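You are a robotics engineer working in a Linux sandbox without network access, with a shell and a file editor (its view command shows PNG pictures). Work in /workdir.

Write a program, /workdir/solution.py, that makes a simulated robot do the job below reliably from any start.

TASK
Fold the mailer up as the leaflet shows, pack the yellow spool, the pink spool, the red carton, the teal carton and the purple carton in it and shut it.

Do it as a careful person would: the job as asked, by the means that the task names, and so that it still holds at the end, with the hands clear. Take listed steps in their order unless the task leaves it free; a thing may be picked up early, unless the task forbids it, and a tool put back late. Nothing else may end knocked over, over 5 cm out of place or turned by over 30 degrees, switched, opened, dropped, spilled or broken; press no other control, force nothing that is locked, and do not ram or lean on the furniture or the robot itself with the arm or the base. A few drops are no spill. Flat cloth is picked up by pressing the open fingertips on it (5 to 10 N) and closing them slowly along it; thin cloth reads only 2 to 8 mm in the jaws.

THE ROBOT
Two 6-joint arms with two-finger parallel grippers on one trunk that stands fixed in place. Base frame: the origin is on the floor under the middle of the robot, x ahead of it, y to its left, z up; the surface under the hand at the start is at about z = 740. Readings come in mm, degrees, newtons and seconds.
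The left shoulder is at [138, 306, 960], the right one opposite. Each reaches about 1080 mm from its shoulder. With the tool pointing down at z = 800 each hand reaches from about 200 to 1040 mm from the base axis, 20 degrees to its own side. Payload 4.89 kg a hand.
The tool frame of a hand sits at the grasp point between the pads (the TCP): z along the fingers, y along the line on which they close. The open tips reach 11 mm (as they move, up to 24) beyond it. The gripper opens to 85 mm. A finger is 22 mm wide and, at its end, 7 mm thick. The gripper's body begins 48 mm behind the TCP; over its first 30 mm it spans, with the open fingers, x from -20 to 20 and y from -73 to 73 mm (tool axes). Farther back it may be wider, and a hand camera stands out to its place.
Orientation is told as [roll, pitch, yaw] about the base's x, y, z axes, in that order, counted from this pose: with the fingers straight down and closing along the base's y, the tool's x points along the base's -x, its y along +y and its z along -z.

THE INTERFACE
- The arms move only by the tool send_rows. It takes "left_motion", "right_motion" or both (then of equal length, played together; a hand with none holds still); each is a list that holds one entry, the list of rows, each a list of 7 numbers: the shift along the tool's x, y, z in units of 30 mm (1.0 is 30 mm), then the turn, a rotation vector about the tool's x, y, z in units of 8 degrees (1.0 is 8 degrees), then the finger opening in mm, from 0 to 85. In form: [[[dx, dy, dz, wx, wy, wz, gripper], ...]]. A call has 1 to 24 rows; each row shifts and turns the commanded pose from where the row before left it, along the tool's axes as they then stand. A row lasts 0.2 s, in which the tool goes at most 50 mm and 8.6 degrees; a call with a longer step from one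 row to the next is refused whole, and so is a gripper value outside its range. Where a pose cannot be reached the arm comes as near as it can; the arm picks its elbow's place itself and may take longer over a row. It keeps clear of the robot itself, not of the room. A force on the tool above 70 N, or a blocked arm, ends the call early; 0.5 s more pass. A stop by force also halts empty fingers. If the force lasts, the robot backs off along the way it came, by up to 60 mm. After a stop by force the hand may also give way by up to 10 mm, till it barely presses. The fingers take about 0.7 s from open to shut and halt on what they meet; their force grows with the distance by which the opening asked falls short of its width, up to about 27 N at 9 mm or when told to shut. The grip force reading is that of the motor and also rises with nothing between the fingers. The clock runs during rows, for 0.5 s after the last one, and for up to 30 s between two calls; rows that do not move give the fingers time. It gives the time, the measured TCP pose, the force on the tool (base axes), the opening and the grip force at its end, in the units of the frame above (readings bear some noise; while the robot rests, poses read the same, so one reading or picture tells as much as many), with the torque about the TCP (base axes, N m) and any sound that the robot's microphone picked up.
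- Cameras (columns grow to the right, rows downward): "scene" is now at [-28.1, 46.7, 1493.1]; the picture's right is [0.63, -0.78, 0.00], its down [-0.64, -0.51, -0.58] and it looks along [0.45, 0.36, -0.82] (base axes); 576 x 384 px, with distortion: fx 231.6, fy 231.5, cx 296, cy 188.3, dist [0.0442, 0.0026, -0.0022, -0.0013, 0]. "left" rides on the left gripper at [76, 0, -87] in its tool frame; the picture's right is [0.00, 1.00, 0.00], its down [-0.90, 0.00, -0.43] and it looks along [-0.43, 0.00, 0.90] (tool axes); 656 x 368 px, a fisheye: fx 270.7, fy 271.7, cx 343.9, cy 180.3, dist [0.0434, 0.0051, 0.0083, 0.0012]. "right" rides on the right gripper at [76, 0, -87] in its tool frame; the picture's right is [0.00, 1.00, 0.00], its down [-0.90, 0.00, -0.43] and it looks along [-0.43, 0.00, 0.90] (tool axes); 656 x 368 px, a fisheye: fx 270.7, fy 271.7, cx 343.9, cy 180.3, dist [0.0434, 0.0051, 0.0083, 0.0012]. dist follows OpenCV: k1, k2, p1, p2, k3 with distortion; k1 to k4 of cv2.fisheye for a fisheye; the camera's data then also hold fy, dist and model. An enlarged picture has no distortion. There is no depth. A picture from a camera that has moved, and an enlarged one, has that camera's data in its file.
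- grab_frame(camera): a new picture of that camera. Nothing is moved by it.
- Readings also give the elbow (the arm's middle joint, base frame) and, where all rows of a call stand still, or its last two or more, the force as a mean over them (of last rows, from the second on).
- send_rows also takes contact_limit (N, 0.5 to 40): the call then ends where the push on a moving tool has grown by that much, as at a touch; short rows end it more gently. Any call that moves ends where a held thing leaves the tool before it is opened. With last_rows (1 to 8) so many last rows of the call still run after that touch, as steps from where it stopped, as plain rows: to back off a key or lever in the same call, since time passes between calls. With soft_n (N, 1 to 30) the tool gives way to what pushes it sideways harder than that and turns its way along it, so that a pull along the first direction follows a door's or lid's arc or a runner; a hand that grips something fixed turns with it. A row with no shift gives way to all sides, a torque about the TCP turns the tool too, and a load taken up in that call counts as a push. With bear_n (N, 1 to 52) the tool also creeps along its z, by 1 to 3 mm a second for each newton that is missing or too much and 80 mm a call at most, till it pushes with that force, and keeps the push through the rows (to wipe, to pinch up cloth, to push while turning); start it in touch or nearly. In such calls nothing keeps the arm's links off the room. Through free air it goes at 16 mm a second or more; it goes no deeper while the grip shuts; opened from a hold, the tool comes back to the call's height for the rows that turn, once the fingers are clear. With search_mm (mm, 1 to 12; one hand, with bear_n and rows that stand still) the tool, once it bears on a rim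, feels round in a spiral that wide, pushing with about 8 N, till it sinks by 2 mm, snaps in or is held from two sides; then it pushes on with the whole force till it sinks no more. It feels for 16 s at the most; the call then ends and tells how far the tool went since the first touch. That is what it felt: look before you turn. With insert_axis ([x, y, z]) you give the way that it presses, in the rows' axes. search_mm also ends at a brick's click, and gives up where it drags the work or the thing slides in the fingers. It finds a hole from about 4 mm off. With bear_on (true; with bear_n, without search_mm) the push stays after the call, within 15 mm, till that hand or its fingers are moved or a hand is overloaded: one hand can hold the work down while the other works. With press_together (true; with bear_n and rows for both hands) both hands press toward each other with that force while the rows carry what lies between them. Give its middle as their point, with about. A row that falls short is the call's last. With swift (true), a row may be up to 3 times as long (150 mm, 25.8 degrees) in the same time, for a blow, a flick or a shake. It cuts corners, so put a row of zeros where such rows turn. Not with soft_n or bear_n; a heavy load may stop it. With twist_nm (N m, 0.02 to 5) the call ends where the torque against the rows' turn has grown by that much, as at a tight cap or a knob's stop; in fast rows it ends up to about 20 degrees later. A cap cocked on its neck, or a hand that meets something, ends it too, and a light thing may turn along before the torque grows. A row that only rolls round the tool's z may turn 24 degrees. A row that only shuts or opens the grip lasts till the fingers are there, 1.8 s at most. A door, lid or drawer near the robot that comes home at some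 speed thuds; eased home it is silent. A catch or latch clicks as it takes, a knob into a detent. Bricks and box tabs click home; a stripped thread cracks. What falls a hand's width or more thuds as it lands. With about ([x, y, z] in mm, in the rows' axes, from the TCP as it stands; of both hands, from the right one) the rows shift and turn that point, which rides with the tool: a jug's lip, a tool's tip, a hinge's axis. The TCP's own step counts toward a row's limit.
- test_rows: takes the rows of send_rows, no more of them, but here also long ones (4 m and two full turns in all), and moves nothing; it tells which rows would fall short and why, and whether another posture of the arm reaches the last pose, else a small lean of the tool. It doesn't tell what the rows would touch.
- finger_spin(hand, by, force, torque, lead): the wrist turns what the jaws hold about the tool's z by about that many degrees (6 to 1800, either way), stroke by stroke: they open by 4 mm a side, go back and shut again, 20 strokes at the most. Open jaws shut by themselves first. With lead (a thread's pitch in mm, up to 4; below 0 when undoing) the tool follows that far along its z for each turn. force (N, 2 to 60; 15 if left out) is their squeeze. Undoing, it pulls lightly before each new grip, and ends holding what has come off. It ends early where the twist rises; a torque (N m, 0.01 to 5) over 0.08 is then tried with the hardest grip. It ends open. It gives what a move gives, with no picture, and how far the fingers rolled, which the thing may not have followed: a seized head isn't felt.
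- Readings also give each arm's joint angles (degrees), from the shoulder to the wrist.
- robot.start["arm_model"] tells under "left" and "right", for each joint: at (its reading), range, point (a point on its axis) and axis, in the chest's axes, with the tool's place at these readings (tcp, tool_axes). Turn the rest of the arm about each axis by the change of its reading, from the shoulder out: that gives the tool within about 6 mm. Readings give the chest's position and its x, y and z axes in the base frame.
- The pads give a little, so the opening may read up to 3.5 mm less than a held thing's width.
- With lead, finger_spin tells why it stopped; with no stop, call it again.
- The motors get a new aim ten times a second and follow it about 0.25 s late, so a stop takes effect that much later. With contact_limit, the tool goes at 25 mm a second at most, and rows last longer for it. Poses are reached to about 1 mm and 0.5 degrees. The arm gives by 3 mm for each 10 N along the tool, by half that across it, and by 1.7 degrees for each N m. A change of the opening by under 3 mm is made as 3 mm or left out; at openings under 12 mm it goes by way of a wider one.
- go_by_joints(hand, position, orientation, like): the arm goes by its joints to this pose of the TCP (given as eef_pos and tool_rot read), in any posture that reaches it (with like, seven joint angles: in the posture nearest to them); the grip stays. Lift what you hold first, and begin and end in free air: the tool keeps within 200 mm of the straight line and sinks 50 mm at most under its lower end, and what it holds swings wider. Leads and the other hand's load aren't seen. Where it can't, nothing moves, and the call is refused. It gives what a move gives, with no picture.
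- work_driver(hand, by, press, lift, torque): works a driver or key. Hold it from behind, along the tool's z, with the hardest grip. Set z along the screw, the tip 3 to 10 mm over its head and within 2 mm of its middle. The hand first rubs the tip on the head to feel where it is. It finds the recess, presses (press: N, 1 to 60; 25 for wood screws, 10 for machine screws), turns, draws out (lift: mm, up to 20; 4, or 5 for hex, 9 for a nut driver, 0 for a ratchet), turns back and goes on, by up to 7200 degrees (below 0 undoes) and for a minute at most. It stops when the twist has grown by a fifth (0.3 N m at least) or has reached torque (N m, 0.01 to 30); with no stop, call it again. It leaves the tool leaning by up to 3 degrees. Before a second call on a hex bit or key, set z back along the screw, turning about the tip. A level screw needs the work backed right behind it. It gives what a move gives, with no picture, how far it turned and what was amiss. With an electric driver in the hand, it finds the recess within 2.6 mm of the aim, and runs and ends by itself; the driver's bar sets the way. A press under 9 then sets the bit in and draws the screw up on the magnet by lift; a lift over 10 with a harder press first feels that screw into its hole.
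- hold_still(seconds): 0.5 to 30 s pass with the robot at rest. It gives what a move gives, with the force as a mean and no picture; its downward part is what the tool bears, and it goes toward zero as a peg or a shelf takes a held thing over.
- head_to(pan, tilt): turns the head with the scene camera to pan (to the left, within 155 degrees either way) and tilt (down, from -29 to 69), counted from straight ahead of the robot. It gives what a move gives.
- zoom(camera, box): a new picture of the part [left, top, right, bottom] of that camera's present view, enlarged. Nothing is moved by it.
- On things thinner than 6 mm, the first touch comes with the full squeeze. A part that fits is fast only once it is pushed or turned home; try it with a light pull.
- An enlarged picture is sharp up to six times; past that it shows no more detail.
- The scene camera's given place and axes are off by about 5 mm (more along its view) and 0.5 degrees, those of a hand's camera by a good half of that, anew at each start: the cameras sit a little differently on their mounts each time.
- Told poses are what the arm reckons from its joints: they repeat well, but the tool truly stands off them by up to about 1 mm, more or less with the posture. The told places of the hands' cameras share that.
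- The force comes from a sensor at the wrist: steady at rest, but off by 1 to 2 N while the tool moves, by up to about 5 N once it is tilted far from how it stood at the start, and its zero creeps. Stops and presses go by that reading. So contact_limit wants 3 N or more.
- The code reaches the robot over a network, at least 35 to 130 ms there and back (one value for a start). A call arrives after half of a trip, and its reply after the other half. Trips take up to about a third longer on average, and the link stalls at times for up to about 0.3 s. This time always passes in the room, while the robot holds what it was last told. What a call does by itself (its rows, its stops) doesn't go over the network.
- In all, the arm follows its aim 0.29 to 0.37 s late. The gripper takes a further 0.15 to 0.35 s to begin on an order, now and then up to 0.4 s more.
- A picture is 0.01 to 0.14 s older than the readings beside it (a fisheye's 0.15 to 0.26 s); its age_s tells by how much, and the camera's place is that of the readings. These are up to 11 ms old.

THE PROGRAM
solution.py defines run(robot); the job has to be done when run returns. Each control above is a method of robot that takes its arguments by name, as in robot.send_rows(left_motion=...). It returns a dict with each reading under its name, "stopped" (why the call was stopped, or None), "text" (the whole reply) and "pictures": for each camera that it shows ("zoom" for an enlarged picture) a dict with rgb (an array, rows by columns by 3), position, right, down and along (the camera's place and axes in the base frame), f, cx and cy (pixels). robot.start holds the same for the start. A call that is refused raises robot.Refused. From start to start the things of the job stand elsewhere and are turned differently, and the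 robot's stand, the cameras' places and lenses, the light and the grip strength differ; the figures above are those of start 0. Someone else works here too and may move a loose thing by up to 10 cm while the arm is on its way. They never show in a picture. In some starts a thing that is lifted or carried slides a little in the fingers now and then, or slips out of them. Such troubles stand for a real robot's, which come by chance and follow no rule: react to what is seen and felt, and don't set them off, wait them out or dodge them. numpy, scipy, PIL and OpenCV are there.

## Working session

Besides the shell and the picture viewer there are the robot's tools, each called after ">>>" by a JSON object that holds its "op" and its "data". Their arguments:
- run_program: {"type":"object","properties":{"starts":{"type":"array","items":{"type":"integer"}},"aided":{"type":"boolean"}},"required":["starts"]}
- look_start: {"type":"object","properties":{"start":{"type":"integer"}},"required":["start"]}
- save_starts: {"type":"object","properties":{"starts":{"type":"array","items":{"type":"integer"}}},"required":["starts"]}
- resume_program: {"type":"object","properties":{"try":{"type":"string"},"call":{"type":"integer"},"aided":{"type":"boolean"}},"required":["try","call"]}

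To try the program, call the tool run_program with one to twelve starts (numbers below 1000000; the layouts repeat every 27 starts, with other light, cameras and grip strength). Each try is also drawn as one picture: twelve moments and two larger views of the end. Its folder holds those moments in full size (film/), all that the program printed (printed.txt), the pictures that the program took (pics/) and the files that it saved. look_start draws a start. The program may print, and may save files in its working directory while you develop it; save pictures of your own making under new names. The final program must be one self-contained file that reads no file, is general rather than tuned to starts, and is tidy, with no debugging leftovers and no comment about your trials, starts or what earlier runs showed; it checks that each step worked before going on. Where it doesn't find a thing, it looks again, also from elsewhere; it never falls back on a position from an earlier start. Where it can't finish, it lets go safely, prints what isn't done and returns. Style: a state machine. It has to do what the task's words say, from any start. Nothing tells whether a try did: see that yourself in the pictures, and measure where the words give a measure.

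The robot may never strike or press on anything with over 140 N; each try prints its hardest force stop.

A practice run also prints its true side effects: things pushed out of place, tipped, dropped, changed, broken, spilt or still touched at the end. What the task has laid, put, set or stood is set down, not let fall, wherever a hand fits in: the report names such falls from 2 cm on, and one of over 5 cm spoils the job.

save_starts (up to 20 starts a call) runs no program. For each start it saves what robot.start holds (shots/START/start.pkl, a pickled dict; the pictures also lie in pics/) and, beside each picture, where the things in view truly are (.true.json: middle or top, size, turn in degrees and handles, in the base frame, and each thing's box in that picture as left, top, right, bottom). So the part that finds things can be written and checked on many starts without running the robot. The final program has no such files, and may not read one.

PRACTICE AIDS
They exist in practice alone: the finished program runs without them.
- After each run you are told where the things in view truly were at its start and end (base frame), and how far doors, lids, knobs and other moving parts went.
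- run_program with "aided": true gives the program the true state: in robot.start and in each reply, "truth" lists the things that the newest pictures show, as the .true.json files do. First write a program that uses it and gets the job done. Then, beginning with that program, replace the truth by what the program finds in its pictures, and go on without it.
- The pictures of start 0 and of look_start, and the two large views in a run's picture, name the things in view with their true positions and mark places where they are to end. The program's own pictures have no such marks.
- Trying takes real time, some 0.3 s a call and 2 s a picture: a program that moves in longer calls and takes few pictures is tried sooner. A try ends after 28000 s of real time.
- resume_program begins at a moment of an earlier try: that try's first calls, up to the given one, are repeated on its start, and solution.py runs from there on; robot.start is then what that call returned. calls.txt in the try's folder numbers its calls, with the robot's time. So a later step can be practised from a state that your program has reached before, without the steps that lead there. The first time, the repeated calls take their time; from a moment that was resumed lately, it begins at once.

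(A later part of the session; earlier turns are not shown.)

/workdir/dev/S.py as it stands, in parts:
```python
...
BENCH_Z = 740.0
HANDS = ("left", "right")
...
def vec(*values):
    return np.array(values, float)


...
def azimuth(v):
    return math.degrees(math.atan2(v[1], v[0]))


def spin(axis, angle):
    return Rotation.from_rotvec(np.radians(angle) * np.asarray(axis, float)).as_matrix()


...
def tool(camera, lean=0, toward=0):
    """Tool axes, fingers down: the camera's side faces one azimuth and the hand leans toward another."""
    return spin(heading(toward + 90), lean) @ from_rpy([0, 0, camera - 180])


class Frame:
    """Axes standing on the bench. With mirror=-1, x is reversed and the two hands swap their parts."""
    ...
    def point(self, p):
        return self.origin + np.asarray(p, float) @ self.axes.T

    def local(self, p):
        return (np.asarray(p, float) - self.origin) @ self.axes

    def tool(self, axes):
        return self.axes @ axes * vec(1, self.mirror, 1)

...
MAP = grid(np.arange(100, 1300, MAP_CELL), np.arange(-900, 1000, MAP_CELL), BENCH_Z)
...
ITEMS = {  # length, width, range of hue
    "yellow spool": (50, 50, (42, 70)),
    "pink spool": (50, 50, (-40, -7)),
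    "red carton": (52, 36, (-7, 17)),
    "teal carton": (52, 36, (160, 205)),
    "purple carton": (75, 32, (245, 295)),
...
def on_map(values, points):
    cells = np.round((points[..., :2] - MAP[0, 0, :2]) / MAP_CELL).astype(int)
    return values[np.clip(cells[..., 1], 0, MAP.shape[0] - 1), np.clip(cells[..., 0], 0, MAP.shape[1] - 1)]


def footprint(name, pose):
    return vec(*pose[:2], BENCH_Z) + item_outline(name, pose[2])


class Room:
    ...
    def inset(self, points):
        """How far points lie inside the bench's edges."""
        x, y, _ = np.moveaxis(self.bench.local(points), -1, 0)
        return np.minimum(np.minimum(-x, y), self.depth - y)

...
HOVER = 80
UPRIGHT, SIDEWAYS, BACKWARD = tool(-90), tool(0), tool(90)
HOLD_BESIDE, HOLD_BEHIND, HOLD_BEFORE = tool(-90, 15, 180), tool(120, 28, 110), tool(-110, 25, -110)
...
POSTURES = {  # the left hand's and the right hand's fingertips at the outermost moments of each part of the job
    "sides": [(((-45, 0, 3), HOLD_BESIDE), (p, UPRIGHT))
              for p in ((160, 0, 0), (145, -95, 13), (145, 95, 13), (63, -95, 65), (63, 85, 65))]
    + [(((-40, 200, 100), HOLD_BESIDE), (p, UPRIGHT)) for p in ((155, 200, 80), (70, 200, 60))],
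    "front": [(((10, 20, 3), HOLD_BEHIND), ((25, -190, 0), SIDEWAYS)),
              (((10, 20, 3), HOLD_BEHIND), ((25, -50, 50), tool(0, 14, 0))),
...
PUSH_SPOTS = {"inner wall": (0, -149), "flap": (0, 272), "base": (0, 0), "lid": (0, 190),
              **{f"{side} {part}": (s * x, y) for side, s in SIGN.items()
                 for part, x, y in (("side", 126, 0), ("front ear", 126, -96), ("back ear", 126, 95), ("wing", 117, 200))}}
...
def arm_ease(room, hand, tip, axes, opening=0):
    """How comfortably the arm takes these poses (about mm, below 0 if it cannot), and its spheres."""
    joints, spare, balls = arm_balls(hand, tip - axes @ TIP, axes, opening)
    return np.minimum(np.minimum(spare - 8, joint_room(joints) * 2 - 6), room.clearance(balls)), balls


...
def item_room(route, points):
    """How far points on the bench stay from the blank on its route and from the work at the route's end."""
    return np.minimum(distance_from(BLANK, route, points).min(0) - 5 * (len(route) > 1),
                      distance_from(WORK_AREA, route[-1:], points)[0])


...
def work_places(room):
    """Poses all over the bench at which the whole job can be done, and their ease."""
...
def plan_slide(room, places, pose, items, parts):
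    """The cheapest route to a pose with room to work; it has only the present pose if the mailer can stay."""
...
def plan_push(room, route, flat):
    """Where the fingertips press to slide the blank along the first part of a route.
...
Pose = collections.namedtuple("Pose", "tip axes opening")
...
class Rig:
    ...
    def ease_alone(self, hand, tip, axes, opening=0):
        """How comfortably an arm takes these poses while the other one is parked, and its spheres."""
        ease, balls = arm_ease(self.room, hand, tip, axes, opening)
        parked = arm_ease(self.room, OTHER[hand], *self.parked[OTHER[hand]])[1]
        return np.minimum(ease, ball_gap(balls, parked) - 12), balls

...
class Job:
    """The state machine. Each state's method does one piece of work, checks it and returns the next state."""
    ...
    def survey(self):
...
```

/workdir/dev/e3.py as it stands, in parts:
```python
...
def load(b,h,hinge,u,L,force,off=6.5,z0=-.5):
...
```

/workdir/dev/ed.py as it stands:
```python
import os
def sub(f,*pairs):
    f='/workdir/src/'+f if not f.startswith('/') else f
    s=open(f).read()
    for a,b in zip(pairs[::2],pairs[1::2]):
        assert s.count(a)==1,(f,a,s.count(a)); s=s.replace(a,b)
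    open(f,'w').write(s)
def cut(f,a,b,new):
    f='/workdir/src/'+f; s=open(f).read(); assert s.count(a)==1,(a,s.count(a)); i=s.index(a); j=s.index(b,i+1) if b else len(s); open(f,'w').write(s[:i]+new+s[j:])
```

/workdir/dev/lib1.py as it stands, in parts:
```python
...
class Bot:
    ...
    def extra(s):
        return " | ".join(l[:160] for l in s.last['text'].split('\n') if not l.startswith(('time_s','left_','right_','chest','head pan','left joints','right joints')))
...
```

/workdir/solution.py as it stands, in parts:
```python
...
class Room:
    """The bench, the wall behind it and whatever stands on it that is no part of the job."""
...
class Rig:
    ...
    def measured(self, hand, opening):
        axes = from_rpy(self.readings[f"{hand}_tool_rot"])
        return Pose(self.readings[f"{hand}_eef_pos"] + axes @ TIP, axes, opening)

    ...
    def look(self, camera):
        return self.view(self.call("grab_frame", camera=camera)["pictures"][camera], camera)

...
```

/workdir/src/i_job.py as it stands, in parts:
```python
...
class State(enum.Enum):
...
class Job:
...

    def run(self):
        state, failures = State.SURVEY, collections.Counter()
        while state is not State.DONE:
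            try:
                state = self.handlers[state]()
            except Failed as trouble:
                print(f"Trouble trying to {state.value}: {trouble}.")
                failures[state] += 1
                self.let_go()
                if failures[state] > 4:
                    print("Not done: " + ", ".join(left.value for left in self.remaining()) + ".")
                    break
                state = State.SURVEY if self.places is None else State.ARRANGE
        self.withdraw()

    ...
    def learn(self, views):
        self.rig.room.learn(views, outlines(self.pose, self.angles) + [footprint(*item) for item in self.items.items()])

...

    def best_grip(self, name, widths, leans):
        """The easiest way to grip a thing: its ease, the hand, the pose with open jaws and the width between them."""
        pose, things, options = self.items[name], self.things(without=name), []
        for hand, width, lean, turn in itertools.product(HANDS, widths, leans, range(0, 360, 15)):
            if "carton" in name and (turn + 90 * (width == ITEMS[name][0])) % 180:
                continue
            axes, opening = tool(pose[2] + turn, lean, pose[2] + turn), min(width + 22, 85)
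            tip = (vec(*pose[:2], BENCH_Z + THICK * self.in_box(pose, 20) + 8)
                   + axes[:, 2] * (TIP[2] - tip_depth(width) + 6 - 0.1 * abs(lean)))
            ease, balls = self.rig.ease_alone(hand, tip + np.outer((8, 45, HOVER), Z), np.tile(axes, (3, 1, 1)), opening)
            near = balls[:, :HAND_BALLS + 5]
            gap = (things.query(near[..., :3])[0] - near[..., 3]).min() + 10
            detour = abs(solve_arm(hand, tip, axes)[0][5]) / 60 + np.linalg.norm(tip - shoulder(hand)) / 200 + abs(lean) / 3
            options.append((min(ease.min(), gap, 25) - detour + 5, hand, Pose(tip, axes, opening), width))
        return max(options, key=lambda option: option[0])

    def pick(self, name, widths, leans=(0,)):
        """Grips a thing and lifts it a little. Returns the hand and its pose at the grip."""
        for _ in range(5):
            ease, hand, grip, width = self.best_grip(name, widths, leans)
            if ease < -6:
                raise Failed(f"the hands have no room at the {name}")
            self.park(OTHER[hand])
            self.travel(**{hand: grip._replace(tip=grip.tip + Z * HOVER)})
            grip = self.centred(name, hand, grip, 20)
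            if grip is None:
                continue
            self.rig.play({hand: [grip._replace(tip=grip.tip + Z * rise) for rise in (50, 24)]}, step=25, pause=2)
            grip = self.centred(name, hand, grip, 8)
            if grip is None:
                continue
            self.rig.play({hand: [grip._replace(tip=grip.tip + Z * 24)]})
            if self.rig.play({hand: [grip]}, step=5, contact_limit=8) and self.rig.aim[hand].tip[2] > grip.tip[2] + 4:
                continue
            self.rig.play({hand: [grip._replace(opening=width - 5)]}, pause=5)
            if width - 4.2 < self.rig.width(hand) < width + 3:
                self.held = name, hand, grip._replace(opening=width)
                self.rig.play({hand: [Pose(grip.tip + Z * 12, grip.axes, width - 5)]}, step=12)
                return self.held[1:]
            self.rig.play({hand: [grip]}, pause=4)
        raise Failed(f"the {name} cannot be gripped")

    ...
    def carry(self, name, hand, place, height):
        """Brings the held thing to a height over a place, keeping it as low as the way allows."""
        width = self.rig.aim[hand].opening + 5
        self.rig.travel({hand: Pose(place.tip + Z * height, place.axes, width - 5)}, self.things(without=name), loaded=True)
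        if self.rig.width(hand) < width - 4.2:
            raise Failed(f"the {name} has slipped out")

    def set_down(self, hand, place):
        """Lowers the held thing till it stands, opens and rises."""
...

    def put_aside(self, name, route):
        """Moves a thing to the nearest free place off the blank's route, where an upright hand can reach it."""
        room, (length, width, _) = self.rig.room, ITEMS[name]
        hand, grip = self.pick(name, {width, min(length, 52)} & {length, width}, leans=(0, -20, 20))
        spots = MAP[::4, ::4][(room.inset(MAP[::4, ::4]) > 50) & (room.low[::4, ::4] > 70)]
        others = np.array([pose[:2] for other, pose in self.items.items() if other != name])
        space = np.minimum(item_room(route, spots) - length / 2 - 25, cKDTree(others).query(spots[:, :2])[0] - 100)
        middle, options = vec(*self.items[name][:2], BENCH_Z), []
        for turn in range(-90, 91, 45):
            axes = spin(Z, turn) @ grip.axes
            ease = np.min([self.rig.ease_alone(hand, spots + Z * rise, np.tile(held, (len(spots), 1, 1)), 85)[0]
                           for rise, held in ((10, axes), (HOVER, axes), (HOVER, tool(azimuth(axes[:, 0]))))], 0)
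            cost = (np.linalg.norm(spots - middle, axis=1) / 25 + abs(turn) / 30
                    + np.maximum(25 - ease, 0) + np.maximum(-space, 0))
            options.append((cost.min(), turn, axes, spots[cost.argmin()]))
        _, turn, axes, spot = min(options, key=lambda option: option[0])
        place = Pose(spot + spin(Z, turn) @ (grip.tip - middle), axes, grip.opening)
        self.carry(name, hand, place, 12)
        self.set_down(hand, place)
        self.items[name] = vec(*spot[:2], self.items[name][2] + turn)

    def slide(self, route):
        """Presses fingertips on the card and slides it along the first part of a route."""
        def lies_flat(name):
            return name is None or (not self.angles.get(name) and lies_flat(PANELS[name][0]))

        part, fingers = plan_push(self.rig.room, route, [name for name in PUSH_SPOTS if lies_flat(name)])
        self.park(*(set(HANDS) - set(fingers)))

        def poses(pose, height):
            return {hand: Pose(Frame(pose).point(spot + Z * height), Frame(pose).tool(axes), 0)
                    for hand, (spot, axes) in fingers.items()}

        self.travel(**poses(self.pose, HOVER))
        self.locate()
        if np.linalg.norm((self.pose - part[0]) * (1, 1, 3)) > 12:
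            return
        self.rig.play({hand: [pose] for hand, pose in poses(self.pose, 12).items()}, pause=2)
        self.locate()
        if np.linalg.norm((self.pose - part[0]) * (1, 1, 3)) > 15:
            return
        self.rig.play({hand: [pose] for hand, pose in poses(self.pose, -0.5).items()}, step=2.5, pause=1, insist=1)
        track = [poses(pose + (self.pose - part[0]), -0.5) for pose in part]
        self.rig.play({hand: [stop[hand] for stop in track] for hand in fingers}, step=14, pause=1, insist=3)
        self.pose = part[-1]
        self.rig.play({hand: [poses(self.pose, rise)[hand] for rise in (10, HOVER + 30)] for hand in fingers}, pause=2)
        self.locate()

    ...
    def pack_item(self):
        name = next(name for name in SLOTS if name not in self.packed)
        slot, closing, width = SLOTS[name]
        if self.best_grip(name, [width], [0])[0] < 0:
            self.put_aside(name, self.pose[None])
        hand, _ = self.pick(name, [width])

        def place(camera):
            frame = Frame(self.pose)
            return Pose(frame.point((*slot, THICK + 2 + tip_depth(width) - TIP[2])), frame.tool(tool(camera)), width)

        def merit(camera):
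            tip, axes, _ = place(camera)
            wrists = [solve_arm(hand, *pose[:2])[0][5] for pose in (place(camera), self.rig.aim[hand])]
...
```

```bash
cd /workdir/dev && cat > t10.py <<'EOF'
from S import *
from util import survey
np.set_printoptions(suppress=True,precision=0,linewidth=200)
for k,pose in ((7,(586,-6,-112)),(14,(484,14,-112))):
    room,p,items=survey(k)
    for mirror in (1,-1):
        f=Frame(pose,mirror)
        for hand,tip,axes in ((f.left,(-40,200,3),HOLD_BESIDE),(f.left,(-40,200,100),HOLD_BESIDE),(f.right,(155,200,0),UPRIGHT),(f.right,(155,200,80),UPRIGHT)):
            e,b=arm_ease(room,hand,f.point(tip),f.tool(axes)); c=b[:,:3]; h=c[:,2]-BENCH_Z
            d=np.array([room.depth - 25 - room.bench.local(c)[..., 1],np.hypot(on_map(room.tall, c), np.maximum(h - 270, 0)),np.hypot(on_map(room.low, c), np.maximum(h - 35, 0))])-b[:,3]
            print(k,mirror,hand,tip,round(e),d[:,:-7].min(1),d[:,:-7].argmin(1))
room,p,items=survey(22); print(p,items)
pl=work_places(room)
for pose in (p,vec(635,385,61)):
    r=plan_slide(room,pl,pose,{},list(POSTURES)); print(r); part,f=plan_push(room,r,list(PUSH_SPOTS)); print(len(part),{h:v[0] for h,v in f.items()})
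EOF
python3 t10.py
```

```text
7 1 left (-40, 200, 3) -17 [110. -17. 121.] [16 25  6]
7 1 left (-40, 200, 100) 48 [110.  48. 172.] [16 25  6]
7 1 right (155, 200, 0) 134 [192. 323. 326.] [16  6  6]
7 1 right (155, 200, 80) 144 [192. 323. 346.] [16  6  6]
7 -1 right (-40, 200, 3) 124 [163. 230. 237.] [16  6  6]
7 -1 right (-40, 200, 100) 140 [163. 230. 266.] [16  6  0]
7 -1 left (155, 200, 0) -28 [ 81. -28.  51.] [16 25  6]
7 -1 left (155, 200, 80) 32 [81. 32. 87.] [16  6  0]
14 1 left (-40, 200, 3) -22 [111. -22. 110.] [16 25  6]
14 1 left (-40, 200, 100) 46 [111.  46. 164.] [16 25  6]
14 1 right (155, 200, 0) 105 [196. 310. 314.] [16  6  6]
14 1 right (155, 200, 80) 110 [196. 310. 335.] [16  6  6]
14 -1 right (-40, 200, 3) 117 [166. 218. 226.] [16  6  6]
14 -1 right (-40, 200, 100) 122 [166. 218. 254.] [16  6  0]
14 -1 left (155, 200, 0) -20 [ 80. -20.  41.] [16 24  4]
14 -1 left (155, 200, 80) 20 [80. 20. 76.] [16  6  0]
[635. 385.  61.] {'yellow spool': array([376., 691., 107.]), 'pink spool': array([589., 645., -84.]), 'red carton': array([372., 273., 180.]), 'teal carton': array([576., 102.,  97.]), 'purple carton': array([397., 158.,  63.])}
[[635. 385.  61.]
 [630. 368.  55.]
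 [624. 351.  49.]
 [618. 335.  42.]
 [611. 319.  36.]
 [604. 304.  30.]
 [597. 290.  24.]
 [589. 276.  18.]
 [581. 263.  11.]
 [573. 250.   5.]
 [565. 238.  -1.]
 [557. 227.  -7.]
 [548. 217. -14.]
 [541. 207. -20.]
 [533. 198. -26.]
 [526. 190. -32.]
 [519. 182. -38.]
 [512. 174. -45.]
 [506. 168. -51.]
 [501. 161. -57.]
 [496. 155. -63.]
 [491. 150. -69.]
 [488. 144. -76.]
 [485. 139. -82.]
 [483. 134. -88.]]
10 {'left': array([126.,  95.,   0.]), 'right': array([-126.,    0.,    0.])}
[[635. 385.  61.]
 [630. 368.  55.]
 [624. 351.  49.]
 [618. 335.  42.]
 [611. 319.  36.]
 [604. 304.  30.]
 [597. 290.  24.]
 [589. 276.  18.]
 [581. 263.  11.]
 [573. 250.   5.]
 [565. 238.  -1.]
 [557. 227.  -7.]
 [548. 217. -14.]
 [541. 207. -20.]
 [533. 198. -26.]
 [526. 190. -32.]
 [519. 182. -38.]
 [512. 174. -45.]
 [506. 168. -51.]
 [501. 161. -57.]
 [496. 155. -63.]
 [491. 150. -69.]
 [488. 144. -76.]
 [485. 139. -82.]
 [483. 134. -88.]]
10 {'left': array([126.,  95.,   0.]), 'right': array([-126.,    0.,    0.])}
```

```bash
cd /workdir/dev && cat > p1.py <<'EOF'
from ed import *
sub('f_plan.py',
'''    + [(((-40, 200, 100), HOLD_BESIDE), (p, UPRIGHT)) for p in ((155, 200, 80), (70, 200, 60))],''',
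'''    + [(((-40, 200, z), HOLD_BESIDE), (p, UPRIGHT))
       for z, p in ((100, (155, 200, 80)), (3, (155, 200, 0)), (3, (60, 200, 10)))],''')
EOF
python3 p1.py; ./cat; cat t9.py; cat > t10.py <<'EOF'
import S,sys
from S import *
np.set_printoptions(suppress=True,precision=0,linewidth=200)
_p=Job.put_aside
def p(s,n,r):
    a=s.items[n]; _p(s,n,r); print('aside',n,a,'->',s.items[n],'route end',r[-1],item_room(r,footprint(n,s.items[n])).min(),[s.rig.parked[h].tip for h in HANDS]); 
    if s.slides>6: sys.exit()
Job.put_aside=p
sys.argv=['',22]
exec(open('mock.py').read())
EOF
python3 t10.py; python3 t9.py
```

```text
from S import *
from util import *
import sys
np.set_printoptions(suppress=True,precision=0,linewidth=200)
for k in range(27):
    room,p,items=survey(k); pl=work_places(room); r=plan_slide(room,pl,p,items,list(POSTURES)); g=r[-1:]
    print(k,p,len(pl[0]),'best',pl[1].max().round(),pl[0][pl[1].argmax()],'goal',g[0],work_ease(room,g,POSTURES).round(),[(n,[posture_ease(room,g,n,m)[0].round().item() for m in(1,-1)]) for n in POSTURES],standing_ease(room,g).round(),flush=True)
aside red carton [372. 273. 180.] -> [484. 668.   0.] route end [483. 134. -88.] 31.574920218849492 [array([ 320.,  700., 1030.]), array([ 320., -300., 1030.])]
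aside teal carton [576. 102.  97.] -> [772.  12.  97.] route end [483. 134. -88.] 12.66555049498826 [array([ 320.,  700., 1030.]), array([ 320., -300., 1030.])]
aside purple carton [397. 158.  63.] -> [356. 316.  63.] route end [483. 134. -88.] 0.46450935283559414 [array([ 320.,  700., 1030.]), array([ 320., -300., 1030.])]
aside purple carton [356. 316.  63.] -> [356. 316.  63.] route end [483. 134. -88.] 0.46450935283559414 [array([ 320.,  700., 1030.]), array([ 320., -300., 1030.])]
aside purple carton [356. 316.  63.] -> [356. 316.  63.] route end [483. 134. -88.] 0.46450935283559414 [array([ 320.,  700., 1030.]), array([ 320., -300., 1030.])]
aside purple carton [356. 316.  63.] -> [356. 316.  63.] route end [483. 134. -88.] 0.46450935283559414 [array([ 320.,  700., 1030.]), array([ 320., -300., 1030.])]
aside purple carton [356. 316.  63.] -> [356. 316.  63.] route end [483. 134. -88.] 0.46450935283559414 [array([ 320.,  700., 1030.]), array([ 320., -300., 1030.])]
0 [454. 372. -82.] 50 best 8.0 [477. 137. -88.] goal [477. 137. -88.] [8.] [('sides', [38.0, 8.0]), ('front', [35.0, -8.0]), ('flap', [-7.0, 18.0]), ('back', [20.0, 47.0]), ('lid', [11.0, 14.0])] [73.]
1 [ 646.  -77. -149.] 238 best 23.0 [ 579. -114.  -64.] goal [ 594. -100.  -96.] [21.] [('sides', [30.0, 35.0]), ('front', [15.0, 40.0]), ('flap', [26.0, -92.0]), ('back', [84.0, -21.0]), ('lid', [21.0, -62.0])] [126.]
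2 [ 673.   45. -137.] 478 best 32.0 [589. -35. -64.] goal [547.   8. -88.] [18.] [('sides', [34.0, 31.0]), ('front', [21.0, 21.0]), ('flap', [6.0, 24.0]), ('back', [57.0, 62.0]), ('lid', [25.0, 29.0])] [101.]
3 [ 724.    4. -153.] 346 best 28.0 [603. -40. -64.] goal [ 589.  -83. -104.] [18.] [('sides', [27.0, 30.0]), ('front', [21.0, 33.0]), ('flap', [18.0, -96.0]), ('back', [52.0, -26.0]), ('lid', [34.0, -61.0])] [115.]
4 [ 756.    4. -139.] 200 best 21.0 [ 581. -119.  -64.] goal [ 581. -119.  -64.] [21.] [('sides', [44.0, 39.0]), ('front', [4.0, 22.0]), ('flap', [4.0, 21.0]), ('back', [65.0, 76.0]), ('lid', [-6.0, 28.0])] [100.]
5 [427. 375. -94.] 50 best 9.0 [482. 135. -88.] goal [482. 135. -88.] [9.] [('sides', [38.0, 9.0]), ('front', [37.0, -7.0]), ('flap', [-10.0, 14.0]), ('back', [22.0, 49.0]), ('lid', [13.0, 14.0])] [73.]
6 [ 627.   62. -165.] 500 best 34.0 [601. -23. -64.] goal [559.  20. -88.] [18.] [('sides', [37.0, 32.0]), ('front', [25.0, 20.0]), ('flap', [-10.0, 18.0]), ('back', [58.0, 67.0]), ('lid', [19.0, 27.0])] [101.]
7 [ 592.    5. -106.] 203 best 19.0 [ 563. -146.  -64.] goal [ 526.   -5. -136.] [12.] [('sides', [15.0, 13.0]), ('front', [12.0, 11.0]), ('flap', [64.0, -25.0]), ('back', [70.0, 32.0]), ('lid', [40.0, -30.0])] [102.]
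8 [399. 426. -93.] 38 best 6.0 [487. 177. -88.] goal [487. 177. -88.] [6.] [('sides', [45.0, 8.0]), ('front', [34.0, -13.0]), ('flap', [-39.0, 6.0]), ('back', [20.0, 43.0]), ('lid', [-18.0, 7.0])] [99.]
9 [ 722.  -98. -112.] 217 best 21.0 [ 568. -132.  -64.] goal [ 597. -104.  -96.] [20.] [('sides', [31.0, 31.0]), ('front', [15.0, 41.0]), ('flap', [25.0, -96.0]), ('back', [85.0, -25.0]), ('lid', [20.0, -66.0])] [127.]
10 [ 621.   28. -140.] 423 best 29.0 [538. -66. -80.] goal [ 580.  -80. -112.] [18.] [('sides', [22.0, 23.0]), ('front', [24.0, 30.0]), ('flap', [18.0, -101.0]), ('back', [59.0, -33.0]), ('lid', [46.0, -63.0])] [117.]
11 [ 720.   13. -117.] 436 best 32.0 [559. -64. -72.] goal [ 601. -107.  -96.] [20.] [('sides', [31.0, 25.0]), ('front', [15.0, 42.0]), ('flap', [21.0, -102.0]), ('back', [46.0, -30.0]), ('lid', [20.0, -72.0])] [113.]
12 [587. 353. -54.] 73 best 12.0 [523. 151. -80.] goal [543. 151. -72.] [11.] [('sides', [11.0, 12.0]), ('front', [38.0, 7.0]), ('flap', [-109.0, 22.0]), ('back', [-39.0, 65.0]), ('lid', [-76.0, 16.0])] [51.]
13 [ 704.   -7. -134.] 381 best 29.0 [534. -69. -80.] goal [ 590.  -69. -112.] [20.] [('sides', [20.0, 21.0]), ('front', [27.0, 29.0]), ('flap', [21.0, -102.0]), ('back', [62.0, -35.0]), ('lid', [48.0, -64.0])] [123.]
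14 [426.  31. -87.] 157 best 12.0 [464. -66. -88.] goal [464. -66. -88.] [12.] [('sides', [13.0, 12.0]), ('front', [-0.0, 25.0]), ('flap', [34.0, -12.0]), ('back', [51.0, -31.0]), ('lid', [20.0, 24.0])] [73.]
15 [675.  67.  17.] 575 best 33.0 [565. -49. -72.] goal [565.   7. -56.] [22.] [('sides', [47.0, 22.0]), ('front', [16.0, 27.0]), ('flap', [-55.0, 76.0]), ('back', [7.0, 76.0]), ('lid', [-12.0, 46.0])] [91.]
16 [ 688.  102. -168.] 499 best 33.0 [599. -19. -64.] goal [599.  66. -80.] [20.] [('sides', [40.0, 31.0]), ('front', [33.0, 22.0]), ('flap', [-87.0, 20.0]), ('back', [-16.0, 92.0]), ('lid', [-53.0, 24.0])] [71.]
17 [ 683.  115. -144.] 555 best 32.0 [563. -47. -72.] goal [ 563.  -18. -112.] [19.] [('sides', [24.0, 49.0]), ('front', [32.0, 18.0]), ('flap', [19.0, -51.0]), ('back', [58.0, 16.0]), ('lid', [49.0, -12.0])] [130.]
18 [459. 306. -86.] 192 best 15.0 [558.  88. -64.] goal [517. 208. -80.] [9.] [('sides', [19.0, 9.0]), ('front', [36.0, -9.0]), ('flap', [-108.0, 37.0]), ('back', [-36.0, 47.0]), ('lid', [-81.0, 12.0])] [120.]
19 [623. 449. 107.] 58 best 8.0 [476. 135. -88.] goal [476. 135. 272.] [8.] [('sides', [37.0, 8.0]), ('front', [35.0, -8.0]), ('flap', [-4.0, 24.0]), ('back', [20.0, 48.0]), ('lid', [12.0, 14.0])] [73.]
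20 [ 681.  124. -132.] 552 best 33.0 [558. -57. -72.] goal [587.  56. -72.] [17.] [('sides', [38.0, 26.0]), ('front', [28.0, 27.0]), ('flap', [-86.0, 51.0]), ('back', [-18.0, 94.0]), ('lid', [-49.0, 41.0])] [83.]
21 [ 694.  -53. -128.] 449 best 31.0 [557. -67. -72.] goal [ 614.  -39. -112.] [15.] [('sides', [15.0, 17.0]), ('front', [35.0, 28.0]), ('flap', [24.0, -104.0]), ('back', [65.0, -38.0]), ('lid', [51.0, -65.0])] [83.]
22 [635. 385.  61.] 48 best 9.0 [483. 134. -88.] goal [483. 134. -88.] [9.] [('sides', [38.0, 9.0]), ('front', [36.0, -7.0]), ('flap', [-10.0, 16.0]), ('back', [22.0, 49.0]), ('lid', [13.0, 14.0])] [72.]
23 [ 776.   58. -159.] 33 best 16.0 [ 633. -142.  -48.] goal [ 633. -142.  -48.] [16.] [('sides', [32.0, 18.0]), ('front', [16.0, -6.0]), ('flap', [-23.0, 39.0]), ('back', [-6.0, 65.0]), ('lid', [-39.0, 34.0])] [54.]
24 [ 759.   49. -148.] 421 best 31.0 [555. -64. -72.] goal [ 598.  -50. -104.] [27.] [('sides', [31.0, 40.0]), ('front', [27.0, 30.0]), ('flap', [27.0, -85.0]), ('back', [77.0, -16.0]), ('lid', [39.0, -50.0])] [119.]
25 [ 563.  372. -108.] 85 best 10.0 [530.  71. -56.] goal [470. 111. -96.] [9.] [('sides', [30.0, 12.0]), ('front', [36.0, -9.0]), ('flap', [24.0, 24.0]), ('back', [27.0, 49.0]), ('lid', [9.0, 8.0])] [84.]
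26 [ 693. -156.  151.] 397 best 29.0 [566. -57. -64.] goal [ 595. -113.  264.] [19.] [('sides', [30.0, 27.0]), ('front', [13.0, 42.0]), ('flap', [21.0, -100.0]), ('back', [48.0, -29.0]), ('lid', [19.0, -71.0])] [72.]
```

```bash
cd /workdir/dev && cat > p1.py <<'EOF'
from ed import *
sub('i_job.py',
'def best_grip(self, name, widths, leans):','def best_grip(self, name, hands, widths, leans=(0,)):',
'itertools.product(HANDS, widths, leans, range(0, 360, 15))','itertools.product(hands, widths, leans, range(0, 360, 15))',
'def pick(self, name, widths, leans=(0,)):','def pick(self, name, hands, widths, leans=(0,)):',
'= self.best_grip(name, widths, leans)','= self.best_grip(name, hands, widths, leans)',
'self.best_grip(name, [width], [0])[0] < 0','self.best_grip(name, HANDS, [width])[0] < 0',
'self.pick(name, [width])','self.pick(name, HANDS, [width])')
cut('i_job.py','    def put_aside(self','    def slide(self','''    def free_place(self, name, hand, grip, route):
        """The nearest free place off the blank's route where an upright hand can reach a thing.

        Returns the cost of going there, the hand's pose and the thing's pose.
        """
        room, known = self.rig.room, self.items[name]
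        spots = MAP[::4, ::4][(room.inset(MAP[::4, ::4]) > 50) & (room.low[::4, ::4] > 70)]
        others = np.array([pose[:2] for other, pose in self.items.items() if other != name])
        space = np.minimum(item_room(route, spots) - ITEMS[name][0] / 2 - 25, cKDTree(others).query(spots[:, :2])[0] - 100)
        middle, options = vec(*known[:2], BENCH_Z), []
        for turn in range(-90, 91, 45):
            axes = spin(Z, turn) @ grip.axes
            ease = np.min([self.rig.ease_alone(hand, spots + Z * rise, np.tile(held, (len(spots), 1, 1)), 85)[0]
                           for rise, held in ((10, axes), (HOVER, axes), (HOVER, tool(azimuth(axes[:, 0]))))], 0)
            cost = (np.linalg.norm(spots - middle, axis=1) / 25 + abs(turn) / 30 + np.maximum(25 - ease, 0)
                    + np.maximum(-space, 0) + 5 * np.maximum(-np.minimum(space + 12, ease), 0))
            spot = spots[cost.argmin()]
            options.append((cost.min(), Pose(spot + spin(Z, turn) @ (grip.tip - middle), axes, grip.opening),
                            vec(*spot[:2], known[2] + turn)))
        return min(options, key=lambda option: option[0])

    def put_aside(self, name, route):
        """Moves a thing to a free place, with the hand that does it more easily."""
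        length, width, _ = ITEMS[name]
        widths, leans = [size for size in {length, width} if size < 60], (0, -20, 20)

        def cost(hand):
            ease, _, grip, _ = self.best_grip(name, [hand], widths, leans)
            return self.free_place(name, hand, grip, route)[0] - ease + 20 * max(-ease, 0)

        hand, grip = self.pick(name, [min(HANDS, key=cost)], widths, leans)
        _, place, pose = self.free_place(name, hand, grip, route)
        self.carry(name, hand, place, 12)
        self.set_down(hand, place)
        self.items[name] = pose

''')
EOF
python3 p1.py; ./build dev/log.py; python3 t10.py; (python3 mock.py 0 5 7 8 14 > o1 &  python3 mock.py 19 25 12 18 23 > o2 ; wait); cat o1 o2
```

```text
1896 solution.py
14:09:41
aside red carton [372. 273. 180.] -> [484. 668.   0.] route end [483. 134. -88.] 31.574920218849492 [array([ 320.,  700., 1030.]), array([ 320., -300., 1030.])]
aside teal carton [576. 102.  97.] -> [772.  12.  97.] route end [483. 134. -88.] 12.66555049498826 [array([ 320.,  700., 1030.]), array([ 320., -300., 1030.])]
aside purple carton [397. 158.  63.] -> [452. 764.  63.] route end [483. 134. -88.] 114.37122556972484 [array([ 320.,  700., 1030.]), array([ 320., -300., 1030.])]
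22 sim 614 calls 265 cpu 40 loops 7 [483. 134. -88.] {}
0 sim 580 calls 254 cpu 38 loops 6 [477. 137. -88.] {}
5 sim 585 calls 256 cpu 34 loops 6 [482. 135. -88.] {}
7 sim 501 calls 214 cpu 13 loops 2 [ 526.   -5. -136.] {}
8 sim 585 calls 256 cpu 34 loops 6 [487. 177. -88.] {}
14 sim 518 calls 226 cpu 20 loops 3 [464. -66. -88.] {}
19 sim 604 calls 262 cpu 39 loops 7 [476. 135. 272.] {}
25 sim 587 calls 257 cpu 36 loops 6 [470. 111. -96.] {}
12 sim 565 calls 249 cpu 34 loops 5 [543. 151. -72.] {}
18 sim 546 calls 239 cpu 29 loops 4 [517. 208. -80.] {}
23 sim 616 calls 276 cpu 50 loops 7 [ 633. -142.  -48.] {}
```

```bash
cd /workdir/dev && cat >> log.py <<'EOF'
import pickle as _pk
_SN={}
def _snap(J,name):
    r=J.rig
    if r.room is None or J.places is None: return
    d={k:v for k,v in J.__dict__.items() if k not in('rig','handlers','held','steps')}
    _SN[_N[0]]=_pk.dumps((name,d,r.errors,{h:tuple(p) for h,p in r.aim.items()},r.unloaded,{h:tuple(p) for h,p in r.parked.items()},r.room.bench.__dict__,r.room.depth,np.packbits(r.room.bare)))
    _pk.dump(_SN,open('snaps.pkl','wb'))
def _ws(name):
    f=getattr(Job,name)
    def _w(self): _snap(self,name); return f(self)
    _w.__name__=name
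    setattr(Job,name,_w)
for _n in('arrange','fold_side','fold_ears','fold_front','crease_wing','crease_flap','fold_back','pack_item','shut_lid'): _ws(_n)
def _restore(robot,blob,call):
    name,d,err,aim,unl,parked,bench,depth,bare=_pk.loads(blob)
    J=Job(robot); _J[0]=J; _N[0]=call; J.__dict__.update(d); r=J.rig; r.errors.update(err); r.unloaded=unl
    r.aim={h:r.measured(h,p[2]) for h,p in aim.items()}; r.parked={h:Pose(*p) for h,p in parked.items()}
    b=Frame(); b.__dict__.update(bench); r.room=Room(b,depth); r.room.bare=np.unpackbits(bare)[:r.room.bare.size].reshape(r.room.bare.shape)>0; r.room.learn([],[])
    r.look('scene')
    return J,next(s for s,h in J.handlers.items() if h.__name__==name)
EOF
cat > res <<'EOF'
#!/usr/bin/env python3
# res RUN START CALL [extra.py]: build a resume version of solution.py
import sys,pickle,base64,zlib,subprocess
run,start,call=sys.argv[1],sys.argv[2],int(sys.argv[3])
sn=pickle.load(open(f'/workdir/runs/{run}_start{start}/snaps.pkl','rb'))
if call not in sn: print({k:pickle.loads(v)[0] for k,v in sn.items()}); sys.exit()
open('/workdir/dev/r_.py','w').write(f'''
import base64,zlib
def _resume(robot): return _restore(robot,zlib.decompress(base64.b64decode({base64.b64encode(zlib.compress(sn[call]))!r})),{call})
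def run(robot):
    J,state=_resume(robot); J.run(state)
''')
subprocess.run(['/workdir/dev/build','dev/log.py','dev/r_.py',*sys.argv[4:]])
EOF
chmod +x res; cat > p1.py <<'EOF'
from ed import *
sub('i_job.py','''    def run(self):
        state, failures = State.SURVEY, collections.Counter()
''','''    def run(self, state=State.SURVEY):
        failures = collections.Counter()
''')
EOF
python3 p1.py; ./build dev/log.py
```

```text
1917 solution.py
14:13:53
```

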